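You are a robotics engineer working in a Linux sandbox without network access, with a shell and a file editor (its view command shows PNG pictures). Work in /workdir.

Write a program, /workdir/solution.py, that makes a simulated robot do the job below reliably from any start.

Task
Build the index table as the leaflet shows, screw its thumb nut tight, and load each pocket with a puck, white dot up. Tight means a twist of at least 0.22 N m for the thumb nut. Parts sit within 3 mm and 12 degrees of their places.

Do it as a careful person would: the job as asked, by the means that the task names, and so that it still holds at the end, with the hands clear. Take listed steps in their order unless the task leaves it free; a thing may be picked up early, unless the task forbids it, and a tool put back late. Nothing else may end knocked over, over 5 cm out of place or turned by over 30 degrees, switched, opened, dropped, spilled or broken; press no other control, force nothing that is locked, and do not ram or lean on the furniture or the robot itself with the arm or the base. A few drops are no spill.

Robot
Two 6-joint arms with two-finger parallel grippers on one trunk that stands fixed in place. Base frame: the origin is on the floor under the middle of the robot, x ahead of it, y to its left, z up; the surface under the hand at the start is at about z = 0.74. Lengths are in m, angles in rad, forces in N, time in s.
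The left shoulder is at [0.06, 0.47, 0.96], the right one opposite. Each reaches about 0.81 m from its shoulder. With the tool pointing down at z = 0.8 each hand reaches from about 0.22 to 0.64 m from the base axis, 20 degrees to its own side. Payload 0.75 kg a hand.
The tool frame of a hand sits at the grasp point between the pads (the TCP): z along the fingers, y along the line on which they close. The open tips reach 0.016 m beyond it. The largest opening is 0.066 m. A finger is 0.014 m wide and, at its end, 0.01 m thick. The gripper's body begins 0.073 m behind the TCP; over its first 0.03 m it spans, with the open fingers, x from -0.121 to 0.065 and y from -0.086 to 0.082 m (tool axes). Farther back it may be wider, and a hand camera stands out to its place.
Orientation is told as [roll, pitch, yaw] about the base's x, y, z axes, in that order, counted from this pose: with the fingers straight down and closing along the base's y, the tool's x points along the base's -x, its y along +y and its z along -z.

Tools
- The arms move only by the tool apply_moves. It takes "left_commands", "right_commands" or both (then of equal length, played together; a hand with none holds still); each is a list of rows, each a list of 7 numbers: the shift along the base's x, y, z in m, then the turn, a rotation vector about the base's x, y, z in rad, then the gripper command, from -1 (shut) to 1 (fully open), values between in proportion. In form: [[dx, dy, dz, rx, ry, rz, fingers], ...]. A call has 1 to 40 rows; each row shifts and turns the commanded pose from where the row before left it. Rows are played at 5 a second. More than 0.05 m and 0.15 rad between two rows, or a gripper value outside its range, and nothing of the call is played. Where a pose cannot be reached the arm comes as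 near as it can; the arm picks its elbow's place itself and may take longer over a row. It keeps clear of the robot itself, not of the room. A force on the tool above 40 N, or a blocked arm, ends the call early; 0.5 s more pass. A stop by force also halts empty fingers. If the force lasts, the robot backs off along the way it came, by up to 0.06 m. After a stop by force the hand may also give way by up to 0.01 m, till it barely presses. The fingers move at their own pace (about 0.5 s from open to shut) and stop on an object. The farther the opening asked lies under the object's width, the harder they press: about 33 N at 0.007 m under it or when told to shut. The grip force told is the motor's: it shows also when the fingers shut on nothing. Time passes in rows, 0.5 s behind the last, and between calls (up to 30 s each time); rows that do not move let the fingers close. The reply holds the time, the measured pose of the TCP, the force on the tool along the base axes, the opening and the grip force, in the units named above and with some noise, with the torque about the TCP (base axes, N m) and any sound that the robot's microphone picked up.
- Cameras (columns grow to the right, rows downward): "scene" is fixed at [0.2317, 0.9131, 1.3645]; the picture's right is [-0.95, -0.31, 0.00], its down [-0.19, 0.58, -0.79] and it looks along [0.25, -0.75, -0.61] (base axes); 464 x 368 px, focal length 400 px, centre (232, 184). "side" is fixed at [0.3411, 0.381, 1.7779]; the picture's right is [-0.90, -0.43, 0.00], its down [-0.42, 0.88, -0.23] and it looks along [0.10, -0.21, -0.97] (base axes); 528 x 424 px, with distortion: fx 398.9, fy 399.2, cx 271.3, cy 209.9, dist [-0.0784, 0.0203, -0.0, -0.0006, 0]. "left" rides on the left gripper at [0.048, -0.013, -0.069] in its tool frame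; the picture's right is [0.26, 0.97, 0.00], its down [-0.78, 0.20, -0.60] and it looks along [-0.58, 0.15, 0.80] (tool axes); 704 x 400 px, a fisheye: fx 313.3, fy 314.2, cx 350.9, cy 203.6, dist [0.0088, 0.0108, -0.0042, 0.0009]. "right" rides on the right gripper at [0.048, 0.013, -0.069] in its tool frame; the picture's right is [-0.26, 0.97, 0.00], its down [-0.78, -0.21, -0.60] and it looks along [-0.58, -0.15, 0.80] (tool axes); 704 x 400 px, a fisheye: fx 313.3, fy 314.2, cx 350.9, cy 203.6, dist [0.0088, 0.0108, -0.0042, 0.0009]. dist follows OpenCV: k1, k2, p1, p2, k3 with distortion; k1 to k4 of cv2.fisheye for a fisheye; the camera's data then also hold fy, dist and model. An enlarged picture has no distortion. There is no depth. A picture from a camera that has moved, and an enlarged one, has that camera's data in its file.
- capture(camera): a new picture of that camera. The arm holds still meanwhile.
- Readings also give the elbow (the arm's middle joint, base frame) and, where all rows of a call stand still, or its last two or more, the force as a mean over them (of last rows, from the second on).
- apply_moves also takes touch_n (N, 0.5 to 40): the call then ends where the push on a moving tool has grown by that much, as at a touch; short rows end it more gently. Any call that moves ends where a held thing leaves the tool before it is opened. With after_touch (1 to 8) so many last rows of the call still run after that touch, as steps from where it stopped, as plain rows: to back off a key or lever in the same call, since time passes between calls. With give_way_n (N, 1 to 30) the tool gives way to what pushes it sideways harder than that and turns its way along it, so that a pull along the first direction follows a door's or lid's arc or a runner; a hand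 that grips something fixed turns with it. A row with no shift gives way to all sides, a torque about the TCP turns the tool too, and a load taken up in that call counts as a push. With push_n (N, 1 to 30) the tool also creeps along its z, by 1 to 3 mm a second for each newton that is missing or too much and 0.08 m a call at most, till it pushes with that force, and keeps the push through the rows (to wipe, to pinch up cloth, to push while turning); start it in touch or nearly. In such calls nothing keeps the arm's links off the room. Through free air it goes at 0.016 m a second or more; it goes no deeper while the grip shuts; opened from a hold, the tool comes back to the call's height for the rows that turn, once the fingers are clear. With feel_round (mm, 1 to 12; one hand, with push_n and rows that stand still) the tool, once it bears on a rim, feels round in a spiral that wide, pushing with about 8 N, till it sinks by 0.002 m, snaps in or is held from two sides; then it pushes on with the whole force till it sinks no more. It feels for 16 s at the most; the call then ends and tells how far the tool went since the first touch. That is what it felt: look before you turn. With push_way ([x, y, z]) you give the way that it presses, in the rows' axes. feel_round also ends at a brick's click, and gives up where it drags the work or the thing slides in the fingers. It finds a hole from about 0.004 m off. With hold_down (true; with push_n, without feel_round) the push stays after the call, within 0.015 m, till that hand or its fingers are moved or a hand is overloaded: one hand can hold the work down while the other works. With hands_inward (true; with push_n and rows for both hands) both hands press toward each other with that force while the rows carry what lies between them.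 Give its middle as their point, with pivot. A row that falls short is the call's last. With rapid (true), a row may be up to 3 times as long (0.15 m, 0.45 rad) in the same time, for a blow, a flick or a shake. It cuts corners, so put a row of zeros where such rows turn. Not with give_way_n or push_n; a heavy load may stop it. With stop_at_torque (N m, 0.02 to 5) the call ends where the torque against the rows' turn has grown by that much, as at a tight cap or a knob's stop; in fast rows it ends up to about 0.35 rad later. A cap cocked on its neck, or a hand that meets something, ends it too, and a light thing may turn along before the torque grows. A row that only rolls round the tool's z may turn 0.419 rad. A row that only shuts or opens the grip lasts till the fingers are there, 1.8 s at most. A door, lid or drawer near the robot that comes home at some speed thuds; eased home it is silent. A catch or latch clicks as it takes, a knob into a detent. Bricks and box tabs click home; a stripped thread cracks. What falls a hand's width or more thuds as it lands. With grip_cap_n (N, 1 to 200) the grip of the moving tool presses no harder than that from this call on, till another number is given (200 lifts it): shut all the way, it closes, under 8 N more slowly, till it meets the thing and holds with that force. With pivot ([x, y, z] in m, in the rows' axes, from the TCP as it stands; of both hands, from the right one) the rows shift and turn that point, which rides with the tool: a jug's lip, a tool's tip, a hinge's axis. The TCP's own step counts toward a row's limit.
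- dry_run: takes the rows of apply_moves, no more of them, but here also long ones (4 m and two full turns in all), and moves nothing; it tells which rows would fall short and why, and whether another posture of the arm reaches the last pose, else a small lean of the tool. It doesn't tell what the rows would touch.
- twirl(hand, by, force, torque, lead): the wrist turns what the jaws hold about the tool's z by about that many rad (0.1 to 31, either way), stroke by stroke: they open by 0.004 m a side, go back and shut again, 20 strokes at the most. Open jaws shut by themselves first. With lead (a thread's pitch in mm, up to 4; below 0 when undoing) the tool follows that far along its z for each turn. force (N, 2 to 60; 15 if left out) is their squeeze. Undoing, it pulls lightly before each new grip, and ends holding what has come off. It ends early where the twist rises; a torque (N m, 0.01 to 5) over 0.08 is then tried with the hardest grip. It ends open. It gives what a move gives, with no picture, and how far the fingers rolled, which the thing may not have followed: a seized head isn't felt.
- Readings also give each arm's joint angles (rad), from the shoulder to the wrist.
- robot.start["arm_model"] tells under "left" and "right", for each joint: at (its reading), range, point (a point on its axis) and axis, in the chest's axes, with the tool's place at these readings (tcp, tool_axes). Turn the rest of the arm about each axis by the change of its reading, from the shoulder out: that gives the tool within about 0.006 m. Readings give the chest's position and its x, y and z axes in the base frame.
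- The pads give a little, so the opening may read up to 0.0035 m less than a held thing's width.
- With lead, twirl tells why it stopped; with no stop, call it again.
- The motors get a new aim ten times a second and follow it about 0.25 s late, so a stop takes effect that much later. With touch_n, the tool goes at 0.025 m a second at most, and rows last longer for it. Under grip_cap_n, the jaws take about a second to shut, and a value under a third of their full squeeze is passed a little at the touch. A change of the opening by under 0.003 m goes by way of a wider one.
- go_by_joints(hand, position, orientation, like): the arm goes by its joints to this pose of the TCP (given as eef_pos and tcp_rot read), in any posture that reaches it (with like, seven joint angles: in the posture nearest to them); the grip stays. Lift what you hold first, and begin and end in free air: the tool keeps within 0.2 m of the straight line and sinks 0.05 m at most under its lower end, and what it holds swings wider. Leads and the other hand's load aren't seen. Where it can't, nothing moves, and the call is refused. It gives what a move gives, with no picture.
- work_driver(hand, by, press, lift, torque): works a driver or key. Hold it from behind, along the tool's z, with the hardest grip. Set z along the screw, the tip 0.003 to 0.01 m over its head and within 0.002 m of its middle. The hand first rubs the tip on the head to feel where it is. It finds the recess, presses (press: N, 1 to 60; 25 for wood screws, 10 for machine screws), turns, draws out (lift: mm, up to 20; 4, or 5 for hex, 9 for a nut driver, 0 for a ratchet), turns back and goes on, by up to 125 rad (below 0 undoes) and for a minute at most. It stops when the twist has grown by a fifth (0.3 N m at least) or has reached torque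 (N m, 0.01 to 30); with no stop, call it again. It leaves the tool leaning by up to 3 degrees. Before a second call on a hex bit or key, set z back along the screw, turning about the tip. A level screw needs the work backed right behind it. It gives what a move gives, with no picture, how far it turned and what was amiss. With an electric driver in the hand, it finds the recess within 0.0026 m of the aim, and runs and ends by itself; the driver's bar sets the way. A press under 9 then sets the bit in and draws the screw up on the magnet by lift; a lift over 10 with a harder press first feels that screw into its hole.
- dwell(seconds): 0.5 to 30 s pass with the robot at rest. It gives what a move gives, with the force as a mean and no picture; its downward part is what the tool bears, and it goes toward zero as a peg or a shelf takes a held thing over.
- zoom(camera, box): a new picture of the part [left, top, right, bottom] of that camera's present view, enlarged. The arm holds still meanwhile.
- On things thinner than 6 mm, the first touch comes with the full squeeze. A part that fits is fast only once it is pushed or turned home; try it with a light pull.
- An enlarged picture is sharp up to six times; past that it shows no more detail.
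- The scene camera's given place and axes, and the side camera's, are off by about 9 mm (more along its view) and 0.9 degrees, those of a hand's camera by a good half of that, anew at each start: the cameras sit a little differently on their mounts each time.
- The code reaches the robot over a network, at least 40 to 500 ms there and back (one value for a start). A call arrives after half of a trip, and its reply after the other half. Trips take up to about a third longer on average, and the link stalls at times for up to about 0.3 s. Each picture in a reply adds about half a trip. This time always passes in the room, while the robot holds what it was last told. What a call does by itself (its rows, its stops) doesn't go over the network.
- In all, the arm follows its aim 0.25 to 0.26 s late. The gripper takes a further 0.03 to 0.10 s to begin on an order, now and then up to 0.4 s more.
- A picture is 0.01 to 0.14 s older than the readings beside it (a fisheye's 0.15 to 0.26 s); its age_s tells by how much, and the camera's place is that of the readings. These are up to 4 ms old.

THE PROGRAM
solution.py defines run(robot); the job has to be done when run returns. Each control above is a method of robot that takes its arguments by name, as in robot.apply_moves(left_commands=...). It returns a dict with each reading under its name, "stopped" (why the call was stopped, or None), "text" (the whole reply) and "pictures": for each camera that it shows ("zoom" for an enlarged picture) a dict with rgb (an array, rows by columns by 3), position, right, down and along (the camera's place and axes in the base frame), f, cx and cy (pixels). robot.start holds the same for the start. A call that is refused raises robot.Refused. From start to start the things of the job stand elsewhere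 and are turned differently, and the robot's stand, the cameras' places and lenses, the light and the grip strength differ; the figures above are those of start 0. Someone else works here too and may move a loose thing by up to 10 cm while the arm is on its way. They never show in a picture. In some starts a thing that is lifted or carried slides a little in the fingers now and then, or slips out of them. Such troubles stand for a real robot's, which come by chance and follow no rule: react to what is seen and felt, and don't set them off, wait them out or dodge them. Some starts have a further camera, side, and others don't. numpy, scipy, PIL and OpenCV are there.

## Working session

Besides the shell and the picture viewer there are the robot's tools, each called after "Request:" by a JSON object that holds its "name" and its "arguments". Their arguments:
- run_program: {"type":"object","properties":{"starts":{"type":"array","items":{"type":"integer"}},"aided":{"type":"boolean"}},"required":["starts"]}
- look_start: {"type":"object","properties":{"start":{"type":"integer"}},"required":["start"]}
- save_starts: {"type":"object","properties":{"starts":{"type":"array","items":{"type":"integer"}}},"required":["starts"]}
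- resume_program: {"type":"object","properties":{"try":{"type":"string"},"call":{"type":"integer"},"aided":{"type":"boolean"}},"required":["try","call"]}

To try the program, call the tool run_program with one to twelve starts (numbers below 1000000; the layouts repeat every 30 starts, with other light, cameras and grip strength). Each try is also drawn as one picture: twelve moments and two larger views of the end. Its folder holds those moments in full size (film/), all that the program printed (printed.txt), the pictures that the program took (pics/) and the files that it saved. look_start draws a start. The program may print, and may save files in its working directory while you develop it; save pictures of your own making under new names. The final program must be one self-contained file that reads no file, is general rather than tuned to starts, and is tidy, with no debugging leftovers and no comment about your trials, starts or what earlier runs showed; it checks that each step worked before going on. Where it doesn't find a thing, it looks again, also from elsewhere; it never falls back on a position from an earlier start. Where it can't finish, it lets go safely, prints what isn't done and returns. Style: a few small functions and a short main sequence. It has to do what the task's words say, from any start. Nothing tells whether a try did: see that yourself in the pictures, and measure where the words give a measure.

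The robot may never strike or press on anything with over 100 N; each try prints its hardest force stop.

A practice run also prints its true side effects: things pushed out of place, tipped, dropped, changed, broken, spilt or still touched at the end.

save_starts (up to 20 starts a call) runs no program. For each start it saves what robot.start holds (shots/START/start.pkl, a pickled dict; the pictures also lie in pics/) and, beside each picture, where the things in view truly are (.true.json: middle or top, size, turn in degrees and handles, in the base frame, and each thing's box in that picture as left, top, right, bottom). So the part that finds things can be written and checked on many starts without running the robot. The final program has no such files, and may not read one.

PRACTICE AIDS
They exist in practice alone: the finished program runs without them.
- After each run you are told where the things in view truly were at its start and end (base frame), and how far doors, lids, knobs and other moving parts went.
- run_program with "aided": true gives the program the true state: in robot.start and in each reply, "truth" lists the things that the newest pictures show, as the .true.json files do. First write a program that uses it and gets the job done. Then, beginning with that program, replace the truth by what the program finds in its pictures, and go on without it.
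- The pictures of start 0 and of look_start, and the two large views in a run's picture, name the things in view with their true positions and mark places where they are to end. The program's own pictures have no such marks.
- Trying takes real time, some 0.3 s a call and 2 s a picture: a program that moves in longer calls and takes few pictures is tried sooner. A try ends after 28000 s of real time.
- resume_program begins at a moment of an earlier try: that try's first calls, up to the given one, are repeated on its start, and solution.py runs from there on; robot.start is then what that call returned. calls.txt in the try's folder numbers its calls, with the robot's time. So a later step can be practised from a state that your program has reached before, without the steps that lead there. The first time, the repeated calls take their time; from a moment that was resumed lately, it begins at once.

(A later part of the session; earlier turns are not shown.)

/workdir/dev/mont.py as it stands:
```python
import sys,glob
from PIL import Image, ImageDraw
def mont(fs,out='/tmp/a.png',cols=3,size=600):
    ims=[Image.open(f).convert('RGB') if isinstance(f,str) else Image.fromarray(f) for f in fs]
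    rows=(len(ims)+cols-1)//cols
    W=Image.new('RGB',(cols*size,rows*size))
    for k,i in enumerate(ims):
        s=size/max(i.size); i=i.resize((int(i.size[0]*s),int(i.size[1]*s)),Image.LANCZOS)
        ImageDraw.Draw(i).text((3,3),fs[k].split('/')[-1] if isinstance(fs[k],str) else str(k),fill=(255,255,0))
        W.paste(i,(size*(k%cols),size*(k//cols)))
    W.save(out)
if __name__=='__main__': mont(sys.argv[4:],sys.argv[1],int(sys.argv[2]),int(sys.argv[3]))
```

```bash
cd /workdir; ls runs | tail -12; cat dev/off.py dev/show.py dev/last.sh dev/sub.py; cat /tmp/a.py; cat runs/025_start7*/notes.txt | cut -c1-170 | head -260
```

```text
021_start6
022_start6
023_start6
024_start6
025_start0
025_start1
025_start2
025_start3
025_start4
025_start5
025_start7
025_start9
"""offline helpers on top of the sources"""
import sys, glob, pickle, os, time
sys.path.insert(0,'/workdir/dev')
note=print
for f in sorted(glob.glob('/workdir/src/[a-z]_*.py')): exec(compile(open(f).read(),f,'exec'))
from mont import mont
np.set_printoptions(precision=4,suppress=True,linewidth=170)
def overlay(view,shape,frame_cam,im=None,col=(255,255,0),masked=True):
    im=view.rgb.copy() if im is None else im
    _,px,n=view.outline(shape,frame_cam,masked)
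    for u in px: cv2.circle(im,tuple((u*16).astype(int)),24,col,-1,cv2.LINE_AA,4)
    return im
class FakeArm:
    def __init__(s,side):
        g=1 if side=='left' else -1; s.side=side; s.sign=g
        s.shoulder=np.array([.06,.47*g,.96]); s.offsets=np.zeros(6); s.gap=.066
        s.given_mount=pose([.0477,-.0122*g,-.0698],Rotation.from_matrix([[.2562*g,-.7765,-.5755],[.9666,.206*g,.1525*g],[-.001,-.5955,.8034]]).as_matrix()); s.mount=s.given_mount.copy()
def entry_view(e,arm=None,**k):
    if arm is None: arm=FakeArm(e['side']); arm.offsets,arm.mount=e['offsets'],e['mount']
    arm.gap=e['gap']; v=View(arm,dict(e['lens'],rgb=cv2.imdecode(e['png'],1)),**k); v.tag=e['tag']; v.call=e['call']; v.who=e['who']; return v
def load(run):
    d=sorted(glob.glob(f'/workdir/runs/{run}*'))[-1]; return pickle.load(open(d+'/log.pkl','rb'))
"""show.py run:call ... - logged pictures with what was believed (yellow: before, green: next belief)"""
import sys
exec(open('/workdir/dev/off.py').read())
KN={k.name:k for k in KINDS}; ims=[]; cache={}
only=[a[1:] for a in sys.argv[1:] if a.startswith('+')]
for a in sys.argv[1:]:
    if a.startswith('+'): continue
    run,c=a.split(':'); L,S=cache.setdefault(run,load(run)); i=min(range(len(L)),key=lambda i:abs(L[i]['call']-int(c))); e=L[i]; v=entry_view(e); cam=v.camera()
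    im=(255*(v.rgb/255.)**.75).astype(np.uint8); n=L[i+1] if i+1<len(L) else dict(S,held=None)
    if e['held']: overlay(v,KN[e['held']].shape,inverse(v.arm.mount)@n['hold'],im,(0,255,0))
    else:
        for name,f,x in n['things']:
            if (not only or any(o in name for o in only)) and apply(inverse(cam),f[:3,3])[2]>0.02: overlay(v,KN[name].shape,inverse(cam)@f,im,(0,255,0))
    cv2.putText(im,a+' '+e['who'][1],(20,30),0,.8,(255,255,0),2); ims.append(im)
mont(ims,cols=min(3,len(ims)),size=620)
#!/bin/bash
# print the notes.txt of the newest run(s)
n=$(ls /workdir/runs | cut -d_ -f1 | sort -n | tail -1)
for d in /workdir/runs/${n}_*; do echo "== $d"; cat $d/notes.txt; done
def sub(f,a,b):
    f='/workdir/src/'+f if '/' not in f else f
    s=open(f).read(); assert s.count(a)==1,(f,a,s.count(a)); open(f,'w').write(s.replace(a,b))
exec(open('/workdir/dev/off.py').read())
import cProfile,pstats
def cell_from(run,call=None):
    ck=pickle.load(open(sorted(glob.glob(f'/workdir/runs/{run}*'))[-1]+'/ckpt.pkl','rb')); s=ck[call or max(ck)]
    cell=Cell.__new__(Cell); KN={k.name:k for k in KINDS}; cell.arms=[]
    for d in s['arms']:
        a=Arm.__new__(Arm); a.__dict__.update(d); cell.arms.append(a)
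    cell.base,cell.board,cell.hold=s['base'],s['board'],s['hold']; cell.things=[Thing(KN[n],f,x) for n,f,x in s['things']]
    cell.working=None if s['working'] is None else cell.arms[s['working']]; cell.held=None
    return cell
c=cell_from('025_start9',193); a=c.arms[0]; print(a.tool(),a.gap,length(wrist_of(a.tool())-a.shoulder))
g=pose((0.27, 0.52, 1.07), facing(0, 0)); p=c.obstacles(); print(len(p))
for h in np.arange(1.07,1.24,.02):
    ends=[a.lifted(t,h) for t in (a.tool(),g)]; tools=a.line(*ends,pace=.015)
    print(round(h,2),[round(float(c.room(a,t,p)),3) for t in tools[::3]],[int(a.reaches(t,.6)) for t in tools], backward(a.shoulder,tools[0]))
c=cell_from('025_start0',83); th=c.all(CRANK)[0]
cProfile.run('plan_move(c,th,stack_seats(c.base)[CRANK])','/tmp/p'); pstats.Stats('/tmp/p').sort_stats('cumtime').print_stats(14)
[44] calibrated [1.7000 1.9000 1.6000 1.4000 1.9000 2.5000 2.1000 2.2000 2.8000 1.6000 1.5000 2.9000 1.4000 2.5000 1.6000 1.9000 1.5000 9.7000 7.0000]
[47] inspect geneva cross 0.91 [0.3687 -0.2823 0.7389] 0.0
[48] inspect clamp washer 0.79 [0.4312 -0.0138 0.7409] 0.0
[49] inspect ball bearing 0.19 [0.5531 0.1003 0.7360] 0.0
[50] inspect thumb nut 0.74 [0.4284 -0.0968 0.7395] 0.0
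[51] inspect spacer sleeve 0.84 [0.3405 0.1321 0.7394] 0.0
[52] inspect work puck 0.8 [0.3337 0.3453 0.7414] 0.0
[53] inspect work puck 0.87 [0.3116 -0.0399 0.7389] 0.01
[54] inspect spacer sleeve 0.56 [0.5417 -0.2129 0.7532] 0.0
[55] inspect work puck 0.77 [0.3178 0.4540 0.7442] 0.0
[56] inspect work puck 0.89 [0.3186 0.0601 0.7396] 0.0
[57] board 0.71 [0.5424 -0.2136 0.7400] -1.4043313474747094
[61] inspect drive crank 0.83 [0.6517 -0.1808 0.7412] 0.0
[62] inspect ball bearing 0.8 [0.5493 0.0994 0.7491] 0.5
[67] inspect index disc 0.25 [0.4778 0.2539 0.7554] 0.0
[71] inspect index disc 0.92 [0.5224 0.2915 0.7418] 0.0
[71] == checkpoint surveyed real 643 s cpu 73 s sim 177 s
[71] room drive crank 2.78 0.75 0.0012 0.0
[71] room geneva cross 0.01 0.01 -0.0011 0.0
[71] room spacer sleeve 0.0 0.05 -0.0006 0.0
[71] room index disc 0.0 0.0 0.0018 0.0
[71] room clamp washer 0.36 0.78 0.0009 0.0
[71] room thumb nut 0.01 0.04 -0.0005 0.0
[71] room work puck 0.01 0.01 0.0014 0.0
[71] room work puck 0.0 0.09 -0.0011 0.01
[71] room work puck 0.01 0.01 0.0042 0.0
[71] room work puck 0.0 0.43 -0.0004 0.0
[71] == checkpoint room real 714 s cpu 113 s sim 177 s
[71] plan ball bearing left cost 4.76 4.76 lean 0.8 [0.4571 0.1136 0.7700]
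[75] measure ball bearing 0.73 [-0.6 -0.6 0.1 -0.0 7.5 2.6]
[80] pick ball bearing [0.4 -0.7 0.9 -1.7 -2.7 4.4]
[84] held ball bearing [0.64 0.64 0.64 0.60] [-0.5 0.6 -0.5 8.5 -5.8 0.0] gap 0.0335
[87] held ball bearing [0.67 0.67 0.67 0.67] [-0.2 0.6 -0.0 6.5 2.6 0.0] gap 0.0335
[90]   lined up [0.3 -0.1 0.0 -3.5 -3.9 3.1] -1.2
[91]   dip 0.006 [-0.4 0.4 -1.5 5.1 9.7 1.4] [-0.40 0.00 0.10]
[92]   dip 0.01 [-0.4 0.3 -4.6 5.2 13.9 6.0] [-2.70 0.40 0.30]
[93]   sink 1.5 [-0.2 0.2 -0.9 0.9 1.4 3.0] [-0.90 0.10 0.40]
[97] measure ball bearing 0.68 [0.1 0.5 0.7 12.6 -6.4 -0.0]
[97] == checkpoint ball bearing real 942 s cpu 129 s sim 260 s
[97] plan spindle right cost 2.65 2.65 lean 0.7 [0.4571 0.1136 0.7570]
[101] measure spindle 0.65 [1.5 -1.5 0.4 -5.8 -7.7 -20.0]
[105] pick spindle [-0.1 -0.1 -0.0 1.6 0.0 -4.4]
[108] held spindle [0.73 0.72 0.72 0.72] [-1.2 0.0 1.1 0.7 16.3 -0.0] gap 0.0117
[111] held spindle [0.69 0.69 0.69 0.69] [-0.5 0.0 0.0 2.6 25.1 -0.1] gap 0.0117
[115]   lined up [-0.1 -0.1 0.0 -4.0 -4.6 0.9] 2.7
[116]   dip 0.006 [0.4 -0.8 -0.4 2.0 2.9 -3.1] [1.50 1.70 -1.70]
[117]   dip 0.01 [-0.1 -0.7 -2.0 0.0 6.7 -3.6] [-1.60 -0.70 -0.70]
[118]   dip 0.015 [-0.5 -1.7 -7.4 10.6 29.4 -38.3] [0.00 -2.50 -1.40]
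[119]   sink 1.5 [0.5 -0.6 -0.1 -2.1 1.0 -1.1] [1.40 2.60 0.50]
[123] measure spindle 0.7 [1.4 0.8 -1.7 -3.3 -2.4 -7.6]
[123] == checkpoint spindle real 1106 s cpu 137 s sim 320 s
[123] plan drive crank right cost 3.71 3.71 lean 0.9 [0.4569 0.0636 0.7800]
[126] measure drive crank 0.83 [-0.2 -1.8 -0.9 0.8 -5.0 -2.0]
[134] pick drive crank [0.5 0.8 0.5 -5.9 -4.8 4.7]
[137] held drive crank [0.81 0.73 0.73 0.74] [0.2 -0.3 0.2 -16.4 0.5 -11.2] gap 0.0191
[140] held drive crank [0.80 0.80 0.80 0.80] [-0.5 -0.3 -0.5 -12.4 4.2 4.2] gap 0.0191
[142]   lined up [0.1 -0.5 0.0 -2.8 -7.5 -5.8] 2.9
[143]   dip 0.006 [0.2 -0.1 -3.5 -0.7 7.8 5.4] [0.80 -0.60 -0.50]
[144]   dip 0.01 [0.3 -0.2 -6.8 -3.1 6.6 4.1] [2.50 5.00 -0.10]
[145]   sink 1.5 [0.2 -0.0 -1.2 -0.1 1.2 3.7] [3.20 6.20 1.50]
[149] measure drive crank 0.82 [-0.4 -0.5 -2.0 -6.0 -3.7 10.9]
[149] == checkpoint drive crank real 1254 s cpu 144 s sim 372 s
[149] plan geneva cross right cost 2.63 2.63 lean 0.7 [0.4571 0.1136 0.7850]
[152] measure geneva cross 0.87 [-0.7 -1.2 1.6 -13.0 -5.3 -0.7]
[155] pick geneva cross [-0.5 0.5 0.6 -1.9 -2.9 -5.8]
[159] held geneva cross [0.83 0.83 0.83 0.83] [-0.2 0.0 0.1 2.6 8.5 6.0] gap 0.0243
[162] held geneva cross [0.82 0.82 0.82 0.82] [-0.4 -0.0 -0.2 2.0 4.8 -0.7] gap 0.0243
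[165]   lined up [0.2 1.1 0.0 4.4 -0.9 4.2] -1.1
[166]   dip 0.006 [0.1 -1.2 1.5 -7.8 1.8 -2.4] [-2.40 -2.00 -2.50]
[167]   dip 0.01 [-1.3 -2.3 -3.7 -15.3 12.7 -4.6] [-7.40 -10.10 -2.80]
[169] held geneva cross [0.82 0.82 0.82 0.82] [-0.1 -0.1 0.0 0.9 0.1 -1.5] gap 0.0243
[171]   lined up [0.0 -0.5 0.0 -1.4 2.6 1.3] -0.9
[172]   dip 0.006 [-0.7 0.6 1.0 2.2 1.1 -0.9] [-0.50 -0.60 -1.00]
[173]   dip 0.01 [-2.1 -1.6 -6.5 -11.5 9.4 -2.7] [-0.60 -0.20 -2.80]
[174]   sink 1.5 [0.5 -0.5 0.4 -1.4 2.7 -1.6] [0.00 0.10 -0.30]
[178] measure geneva cross 0.75 [0.4 0.2 -0.2 -3.5 2.2 -1.5]
[178] == checkpoint geneva cross real 1441 s cpu 155 s sim 436 s
[178] plan spacer sleeve left cost 0.05 0.05 lean 0.0 [0.4571 0.1136 0.8070]
[182] measure spacer sleeve 0.73 [0.1 -2.1 0.3 4.4 -5.5 0.1]
[184] pick spacer sleeve [-0.4 0.8 -0.4 -0.8 1.1 -6.6]
[187] held spacer sleeve [0.74 0.74 0.74 0.74] [1.0 0.6 -0.1 -3.0 2.0 0.0] gap 0.0265
[190] held spacer sleeve [0.76 0.76 0.76 0.76] [-0.1 0.6 0.0 -3.2 0.6 0.0] gap 0.0265
[192]   lined up [-0.1 -0.9 0.0 -4.6 5.9 -3.0] 0.7
[193]   dip 0.006 [-0.7 1.2 -2.6 4.1 0.1 4.0] [1.70 -2.80 -0.60]
[194]   dip 0.01 [-1.7 1.6 -5.3 7.1 6.7 5.0] [1.20 -1.40 0.60]
[196] held spacer sleeve [0.72 0.72 0.72 0.72] [-0.0 0.5 0.0 -3.6 1.8 0.0] gap 0.0265
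[198]   lined up [0.4 -0.3 0.0 -2.7 -2.6 2.2] 0.1
[199]   dip 0.006 [-1.0 0.5 -1.4 4.2 4.9 3.8] [1.20 -1.40 0.30]
[200]   dip 0.01 [-2.8 2.3 -8.9 18.3 16.8 6.6] [0.70 0.60 -0.60]
[201]   sink 1.5 [-0.7 0.2 0.2 4.5 3.4 7.6] [4.90 -5.00 4.90]
[205] measure spacer sleeve 0.67 [-0.5 0.2 0.9 1.0 -6.5 -0.0]
[205] == checkpoint spacer sleeve real 1640 s cpu 165 s sim 498 s
[205] plan index disc left cost 0.07 0.07 lean 0.0 [0.4571 0.1136 0.8230]
[209] measure index disc 0.96 [1.4 0.5 0.4 5.6 -1.4 2.9]
[212] pick index disc [0.7 0.3 0.8 0.8 -6.4 0.1]
[215] held index disc [0.91 0.91 0.91 0.91] [0.3 0.6 -0.3 7.6 -0.3 1.0] gap 0.0357
[218] held index disc [0.92 0.92 0.92 0.92] [0.0 0.6 -0.0 6.7 -0.7 -0.9] gap 0.0357
[219]   lined up [0.4 0.1 0.0 2.7 -2.5 -0.1] 1.3
[220]   dip 0.006 [-1.2 0.8 -7.7 7.0 14.2 1.0] [-1.50 2.40 -4.00]
[222] held index disc [0.92 0.92 0.92 0.92] [-0.0 0.6 0.0 6.3 0.8 -0.4] gap 0.0357
[225]   lined up [-0.0 0.6 0.0 2.5 -1.0 1.1] -0.9
[226]   dip 0.006 [-1.2 -0.3 -1.2 0.7 8.0 0.7] [-1.90 0.70 -3.20]
[227]   dip 0.01 [-1.1 -0.3 -5.0 3.3 11.2 0.7] [2.70 -4.30 -2.30]
[228]   sink 1.5 [-0.5 -0.3 0.8 1.7 1.8 -0.7] [3.70 -2.60 -0.80]
[233] measure index disc 0.95 [-0.1 -0.5 1.1 6.6 -2.0 -0.4]
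[233] == checkpoint index disc real 1809 s cpu 176 s sim 549 s
[233] plan clamp washer right cost 3.89 3.89 lean 0.7 [0.4571 0.1136 0.8510]
[237] measure clamp washer 0.86 [0.3 -1.8 -0.9 1.7 -2.5 0.1]
[244] pick clamp washer [0.2 -0.4 0.9 -0.2 1.5 -4.0]
[247] held clamp washer [0.82 0.82 0.82 0.82] [-0.2 -0.0 0.6 1.1 1.9 -0.0] gap 0.0319
[250] held clamp washer [0.85 0.85 0.85 0.85] [0.3 0.0 -0.2 4.0 -4.2 0.0] gap 0.0319
[250]   lined up [-0.4 0.2 0.0 -6.8 -3.0 5.0] -0.9
[251]   dip 0.006 [-0.2 -2.0 -7.5 -10.3 9.4 -3.7] [-4.90 -7.60 -1.20]
[252]   sink 1.5 [-0.2 -0.9 0.2 -4.7 4.6 0.9] [-5.90 -7.50 0.50]
[256] measure clamp washer 0.82 [-0.5 -0.3 0.4 3.2 -5.2 0.0]
[256] == checkpoint clamp washer real 1950 s cpu 185 s sim 601 s
[256] plan thumb nut left cost 2.92 2.92 lean 0.6 [0.4571 0.1136 0.8668]
[261] measure thumb nut 0.8 [0.7 -1.2 -1.2 8.0 -8.6 -0.1]
[263] pick thumb nut [0.0 0.5 0.2 -1.1 5.7 1.5]
[267] held thumb nut [0.80 0.80 0.80 0.80] [-0.7 0.6 0.5 7.0 -1.2 -0.0] gap 0.0347
[271] held thumb nut [0.79 0.79 0.79 0.79] [-0.0 0.7 -0.1 8.2 0.5 0.0] gap 0.0347
[273]   lined up [-0.2 0.5 0.0 0.5 -1.2 -2.5] 3.7
[274]   dip 0.006 [0.3 -0.4 -0.5 4.8 -0.1 2.3] [-4.00 4.50 1.30]
[275]   sink 1.5 [0.4 -0.5 0.6 -2.2 -0.7 -1.0] [2.00 -3.30 3.60]
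[280] held thumb nut [0.69 0.69 0.69 0.69] [-0.3 0.5 0.0 2.6 -13.1 -0.0] gap 0.0347
[280] thread 3.5 [-0.3 -0.3 -0.7 -6.4 -20.7 2774.7]
[284] measure thumb nut 0.84 [-0.2 -0.1 -0.1 13.9 -11.7 -0.0]
[284] stroke plan left 0.31 0.0
[289] measure thumb nut 0.83 [-0.5 -0.2 -0.2 -0.8 1.4 0.3]
[301] pick thumb nut [0.1 0.1 -2.2 -3.0 0.8 0.4]
[313] stroke 5.71 [0.00 0.11 0.12 0.10 0.12 0.09 0.09 0.13 0.12 0.11 0.14] 0.035 [-1.0 -1.2 -0.8 1.7 -2.0 4.3]
[329] stroke 5.71 [0.11 0.14 0.10 0.07 0.12 0.10 0.09 0.13 0.08 0.05 0.06 0.11] 0.0347 [-0.1 -0.7 -0.8 -1.4 0.7 6.3]
[346] stroke 5.71 [0.06 0.11 0.07 0.10 0.10 0.10 0.09 0.08 0.14 0.12 0.10 0.15] 0.0341 [0.4 -0.2 -1.3 -0.1 -3.4 6.5]
[361] stroke 5.71 [0.10 0.15 0.16 0.12 0.12 0.15 0.11 0.10 0.10 0.08 0.12 0.12] 0.034 [0.4 -0.0 -1.2 0.1 -2.6 2.4]
[379] stroke 5.71 [0.12 0.12 0.11 0.10 0.12 0.12 0.14 0.12 0.11 0.10 0.10 0.08] 0.0343 [0.1 -0.5 -1.0 -1.0 -0.8 3.3]
[395] stroke 5.71 [0.10 0.08 0.13 0.13 0.12 0.14 0.10 0.09 0.13 0.18 0.26 0.29] 0.0345 [0.2 -0.3 -1.4 -2.8 0.2 10.5]
[409] stroke 0.86 [0.14 0.10 0.09 0.13 0.18 0.26 0.29 0.40 0.41 0.42 0.51 0.55] 0.0352 [1.9 2.2 0.1 5.0 4.2 21.8]
[416] measure thumb nut 0.62 [0.3 0.2 -0.5 25.7 -3.1 -0.4]
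[416] == checkpoint thumb nut real 3226 s cpu 209 s sim 928 s
[419] measure index disc 0.77 [-0.4 0.2 0.0 2.5 -1.1 -103.9]
[419] plan work puck left cost 2.41 2.41 lean 0.15 [0.4625 0.1686 0.8286]
[423] measure work puck 0.83 [0.4 -1.6 -1.1 0.6 -7.8 -0.5]
[427] pick work puck [-0.2 0.5 -0.4 -0.3 0.2 -1.1]
[431] held work puck [0.75 0.75 0.75 0.75] [1.0 0.6 0.2 0.2 11.8 0.0] gap 0.0365
[436] held work puck [0.78 0.78 0.78 0.60] [-0.1 0.6 0.2 -2.0 6.2 0.0] gap 0.0365
[436]   lined up [-0.0 0.3 0.0 -3.0 -8.3 2.3] 1.4
[437]   dip 0.006 [-2.3 -0.2 -6.3 2.6 17.7 -1.9] [2.00 -0.80 0.70]
[438]   sink 1.5 [-1.6 1.1 -2.0 -2.3 6.8 4.3] [1.10 0.10 2.20]
[442] measure work puck 0.85 [0.6 -0.2 -0.9 7.6 2.8 0.0]
[442] == checkpoint work puck real 3396 s cpu 221 s sim 991 s
[445] measure index disc 0.72 [-0.4 0.2 0.4 0.3 1.6 -14.6]
[445] plan work puck left cost 2.11 2.11 lean 0.1 [0.5115 0.1067 0.8286]
[448] measure work puck 0.74 [0.8 -1.7 -0.9 2.2 -1.3 0.1]
[459] pick work puck [-0.5 0.4 -0.8 1.4 2.7 1.0]
[462] held work puck [0.78 0.78 0.78 0.78] [-0.8 0.8 -0.4 13.6 8.8 -0.0] gap 0.0366
[465] held work puck [0.79 0.79 0.79 0.79] [-0.2 0.8 0.2 13.2 4.5 -0.0] gap 0.0366
[467]   lined up [0.4 -0.0 0.0 -0.3 0.2 0.3] -0.2
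[468]   dip 0.006 [-1.0 1.0 0.5 3.0 2.5 -0.4] [-8.30 7.30 -0.80]
[469]   dip 0.01 [-1.0 1.0 -2.5 3.0 2.4 -0.1] [-1.30 1.70 0.90]
[470]   dip 0.015 [-1.2 1.2 -9.6 8.9 9.3 -0.1] [3.10 -3.20 1.10]
[471]   sink 1.5 [-0.9 0.5 -1.6 2.5 1.6 0.6] [2.70 -2.20 0.00]
[475] measure work puck 0.74 [-1.3 0.6 -0.7 4.7 9.5 0.2]
[475] == checkpoint work puck real 3522 s cpu 232 s sim 1059 s
[478] measure index disc 0.68 [0.0 -0.3 -0.4 0.2 -0.5 18.0]
[478] plan work puck left cost 2.05 2.05 lean 0.1 [0.4505 0.0577 0.8276]
[481] measure work puck 0.79 [0.1 -0.3 -0.2 3.8 -3.9 0.1]
[484] pick work puck [-0.2 -0.4 0.5 -0.5 1.7 0.1]
[488] held work puck [0.77 0.77 0.77 0.77] [-0.6 0.7 -0.5 3.6 -1.1 -0.0] gap 0.0361
[491] held work puck [0.79 0.79 0.79 0.79] [-0.2 0.7 0.0 5.1 5.1 0.0] gap 0.0361
[497]   lined up [0.3 -0.1 0.0 -5.6 -1.2 6.1] 0.8
[498]   dip 0.006 [0.1 0.8 -7.8 10.8 1.6 -3.9] [3.60 -3.10 -0.40]
[499]   sink 1.5 [0.9 -1.1 -2.0 -2.3 -3.1 -1.0] [5.80 -7.50 4.90]
[503] measure work puck 0.76 [2.1 -0.2 -0.9 9.5 -7.0 0.0]
[503] == checkpoint work puck real 3675 s cpu 242 s sim 1113 s
[506] measure index disc 0.63 [-0.1 -0.2 0.3 1.2 -0.7 16.3]
[506] plan work puck left cost 1.93 1.93 lean 0.0 [0.4006 0.1177 0.8283]
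[510] measure work puck 0.78 [0.2 5.2 -2.8 -0.8 -3.5 -0.1]
[514] pick work puck [0.4 -0.0 -0.4 -0.9 -0.7 1.5]
[517] held work puck [0.78 0.78 0.78 0.78] [0.4 0.6 -0.2 1.8 -5.8 -0.0] gap 0.0359
[520] held work puck [0.80 0.80 0.80 0.80] [-0.2 0.6 0.3 2.8 3.2 0.0] gap 0.0359
[524]   lined up [0.5 -0.2 0.0 2.5 -1.5 -3.9] -0.7
[525]   dip 0.006 [-0.8 -0.0 -0.8 -5.2 3.3 -0.9] [-3.50 3.70 -0.50]
[526]   dip 0.01 [-1.8 0.2 -6.3 -0.6 10.8 -6.8] [-1.10 1.20 0.50]
[527]   sink 1.5 [0.4 -0.2 -0.7 -2.2 -2.1 -6.2] [-0.60 -0.30 0.50]
[532] measure work puck 0.84 [1.2 -1.1 -1.1 2.2 -4.9 0.0]
[532] == checkpoint work puck real 3833 s cpu 251 s sim 1168 s
FINISHED True
[536] == checkpoint end real 3849 s cpu 251 s sim 1178 s
```

```bash
cd /workdir; ls runs/025_start7 runs/025_start7/film; for s in 0 3 5 9; do echo == $s; grep -v -E "inspect|room|  dip|lined|pick |  sink" runs/025_start$s/notes.txt | cut -c1-150 | tail -32; done
```

```text
runs/025_start7:
calls.txt
ckpt.pkl
film
film.png
log.pkl
notes.txt
pics
printed.txt
replies.pkl
solution.py

runs/025_start7/film:
00_0s.png
01_41s.png
02_80s.png
03_123s.png
04_177s.png
05_289s.png
06_364s.png
07_508s.png
08_699s.png
09_865s.png
10_1012s.png
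11_1178s.png
== 0
[212] measure geneva cross 0.92 [-0.8 -0.3 0.3 1.6 1.0 -3.0]
[220] held geneva cross [0.85 0.85 0.85 0.85] [-1.1 0.4 -0.0 -0.7 2.2 -3.5] gap 0.0243
[223] held geneva cross [0.83 0.83 0.83 0.83] [0.0 0.4 -0.1 -0.8 -0.3 -1.4] gap 0.0243
[227] held geneva cross [0.82 0.82 0.82 0.82] [-0.0 0.4 0.0 -0.4 -1.5 0.2] gap 0.0243
[236] measure geneva cross 0.8 [-0.4 -0.3 -0.6 -4.4 4.0 -1.3]
[236] == checkpoint geneva cross real 1785 s cpu 189 s sim 614 s
[236] plan spacer sleeve left cost 0.52 0.52 lean 0.1 [0.5644 0.2141 0.8070]
[239] measure spacer sleeve 0.74 [-1.3 1.0 -1.2 -4.7 -2.4 -0.2]
[246] held spacer sleeve [0.80 0.80 0.80 0.80] [-0.1 0.4 -0.4 0.5 -0.6 -0.0] gap 0.0265
[250] held spacer sleeve [0.79 0.79 0.79 0.79] [0.0 0.4 -0.1 1.7 -0.0 0.0] gap 0.0265
[255] held spacer sleeve [0.79 0.79 0.79 0.79] [-0.0 0.4 0.0 -2.3 -1.0 -0.0] gap 0.0265
[268] measure spacer sleeve 0.62 [-0.5 0.7 0.2 -3.5 -4.1 -0.0]
[268] == checkpoint spacer sleeve real 1974 s cpu 197 s sim 677 s
[268] plan index disc left cost 0.15 0.15 lean 0.0 [0.5644 0.2141 0.8230]
[271] measure index disc 0.95 [0.7 1.3 -2.4 0.2 3.5 -0.3]
[276] held index disc [0.86 0.86 0.86 0.86] [-1.0 0.2 -0.7 -2.8 -1.2 1.6] gap 0.0356
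[279] held index disc [0.88 0.88 0.88 0.88] [0.0 0.2 -0.0 -2.8 -0.9 0.3] gap 0.0356
[285] held index disc [0.89 0.89 0.89 0.89] [0.0 0.2 -0.0 -2.4 0.3 0.5] gap 0.0356
[295] measure index disc 0.95 [-0.1 0.6 0.6 -0.7 2.6 1.8]
[295] == checkpoint index disc real 2155 s cpu 207 s sim 734 s
[295] plan clamp washer left cost 3.99 3.99 lean 0.9 [0.5644 0.2141 0.8510]
[298] measure clamp washer 0.86 [-0.6 0.9 -1.5 -2.7 -2.6 0.1]
[309] held clamp washer [0.79 0.79 0.79 0.79] [-1.2 0.1 0.9 -0.7 -7.2 -0.0] gap 0.0325
[313] held clamp washer [0.88 0.82 0.82 0.50] [0.8 0.4 -0.2 3.5 0.1 0.0] gap 0.0325
[322] held clamp washer [0.80 0.82 0.82 0.82] [-3.5 -0.0 1.4 13.0 100.6 -0.0] gap 0.0327
[335] held clamp washer [0.26 0.33 0.27 0.27] [-5.8 0.3 -11.4 -12.6 59.0 0.0] gap 0.0319
the clamp washer is not seen in the hand
the clamp washer has turned in the hand
[340] measure clamp washer 0 [0.0 0.0 0.0 0.0 0.0 0.0]
NOT DONE no clamp washer was found ['clamp washer', 'thumb nut', 'work puck', 'work puck', 'work puck', 'work puck']
FINISHED False
[526] == checkpoint end real 3444 s cpu 351 s sim 1265 s
== 3
[51] calibrated [1.9000 1.1000 1.3000 0.9000 1.0000 1.3000 1.4000 1.3000 2.1000 1.1000 1.1000 0.4000 1.4000 1.2000 0.5000 1.3000 1.3000 0.8000 0.7000]
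[66] board 0.12 [0.2537 0.3250 0.7399] 1.3479219178261515
[74] board 0.19 [0.2080 -0.0635 0.7401] -2.1085203991688863
[81] board 0.34 [0.2386 0.1271 0.7401] 1.3757359389714903
[86] board 0.76 [0.6318 -0.1820 0.7398] -0.9278323392827541
NOT DONE a place cannot be looked at ['ball bearing', 'spindle', 'drive crank', 'geneva cross', 'spacer sleeve', 'index disc', 'clamp washer', 'thumb 
FINISHED False
[133] == checkpoint end real 1143 s cpu 155 s sim 337 s
== 5
[50] calibrated [2.3000 1.8000 1.3000 0.4000 0.6000 2.2000 1.5000 1.6000 3.0000 1.0000 1.1000 0.8000 1.7000 1.9000 1.3000 2.1000 6.4000 1.7000 1.9000]
[63] board 0.68 [0.4665 -0.2701 0.7399] -2.1804917323752653
[127] == checkpoint surveyed real 1125 s cpu 150 s sim 309 s
[130] measure clamp washer 0.78 [1.5 2.4 1.2 7.0 -0.6 0.3]
[136] held clamp washer [0.80 0.80 0.80 0.80] [-0.8 -0.1 -0.5 8.7 9.6 -0.0] gap 0.0324
[138] held clamp washer [0.84 0.84 0.84 0.84] [-0.0 -0.1 -0.0 9.7 -1.8 0.0] gap 0.0324
[143] measure clamp washer 0.86 [-0.6 -0.1 -0.7 8.9 -14.7 -0.1]
[143] plan ball bearing right cost 2.38 2.38 lean 0.6 [0.5003 0.0654 0.7700]
[146] measure ball bearing 0.76 [-0.4 -0.7 0.3 -0.2 3.8 0.3]
[155] held ball bearing [0.73 0.73 0.73 0.73] [-0.6 -0.0 -0.0 9.1 8.2 -0.0] gap 0.0334
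[158] held ball bearing [0.76 0.76 0.76 0.76] [-0.2 -0.0 0.0 8.7 2.1 -0.0] gap 0.0334
[168] measure ball bearing 0.71 [-1.6 -2.4 -1.3 -4.6 6.2 0.1]
[168] plan ball bearing left cost inf inf lean 0.3 [0.5003 0.0654 0.7700]
NOT DONE there is no grip for the ball bearing ['ball bearing', 'spindle', 'drive crank', 'geneva cross', 'spacer sleeve', 'index disc', 'clamp washer
FINISHED False
[172] == checkpoint end real 1535 s cpu 219 s sim 456 s
== 9
<run_path>.Trouble: no clear way for the left arm

During handling of the above exception, another exception occurred:

Traceback (most recent call last):
  File "<string>", line 53, in session
  File "<string>", line 67, in body
  File "/workdir/src/z_main.py", line 54, in build
    fit(cell, steps[0], seats[steps[0]])
    ~~~^^^^^^^^^^^^^^^^^^^^^^^^^^^^^^^^^
  File "/workdir/src/k_handling.py", line 238, in fit
    move_thing(cell, thing, leg)
    ~~~~~~~~~~^^^^^^^^^^^^^^^^^^
  File "/workdir/src/k_handling.py", line 206, in move_thing
    recover(cell, thing, leg)
    ~~~~~~~^^^^^^^^^^^^^^^^^^
  File "/workdir/src/k_handling.py", line 195, in recover
    survey(cell, near)
    ~~~~~~^^^^^^^^^^^^
  File "/workdir/src/i_survey.py", line 100, in survey
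    for arm, tool in lookouts(cell, area, turn):
                     ~~~~~~~~^^^^^^^^^^^^^^^^^^
  File "/workdir/src/i_survey.py", line 78, in lookouts
    seen = view.sample(clear, view.project(apply(inverse(camera), area))[None])[0] > 0
           ~~~~~~~~~~~^^^^^^^^^^^^^^^^^^^^^^^^^^^^^^^^^^^^^^^^^^^^^^^^^^^^^^^^^
  File "/workdir/src/c_vision.py", line 57, in sample
    return cv2.remap(image, pixels[..., 0], pixels[..., 1], cv2.INTER_LINEAR)
           ~~~~~~~~~^^^^^^^^^^^^^^^^^^^^^^^^^^^^^^^^^^^^^^^^^^^^^^^^^^^^^^^^^
cv2.error: OpenCV(4.12.0) /io/opencv/modules/imgproc/src/imgwarp.cpp:1703: error: (-215:Assertion failed) !_map1.empty() in function 'remap'


[195] == checkpoint end real 1485 s cpu 190 s sim 472 s
```

View /workdir/runs/025_start7/film.png

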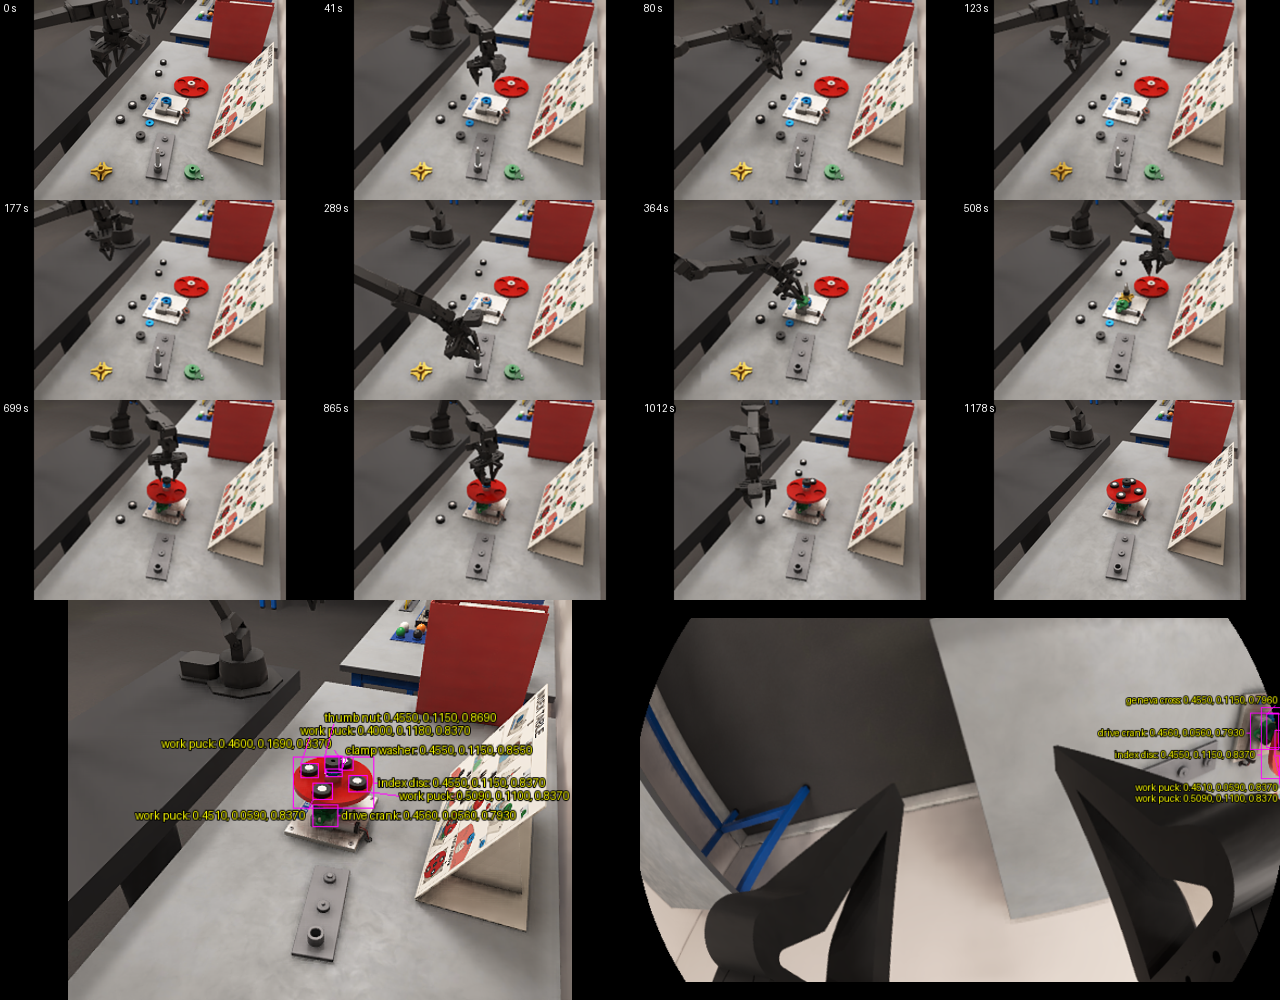

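View /workdir/start0/pics/000_scene.png

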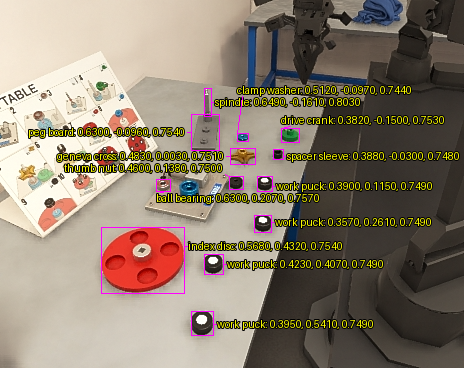

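```bash
cd /workdir; python3 dev/show.py 025_start7:87 025_start7:111 025_start7:140 025_start7:162 025_start7:169 025_start7:190 025_start7:218 025_start7:250 025_start7:271 025_start7:436 025_start0:313 025_start5:158
```

```text
(no output)
```

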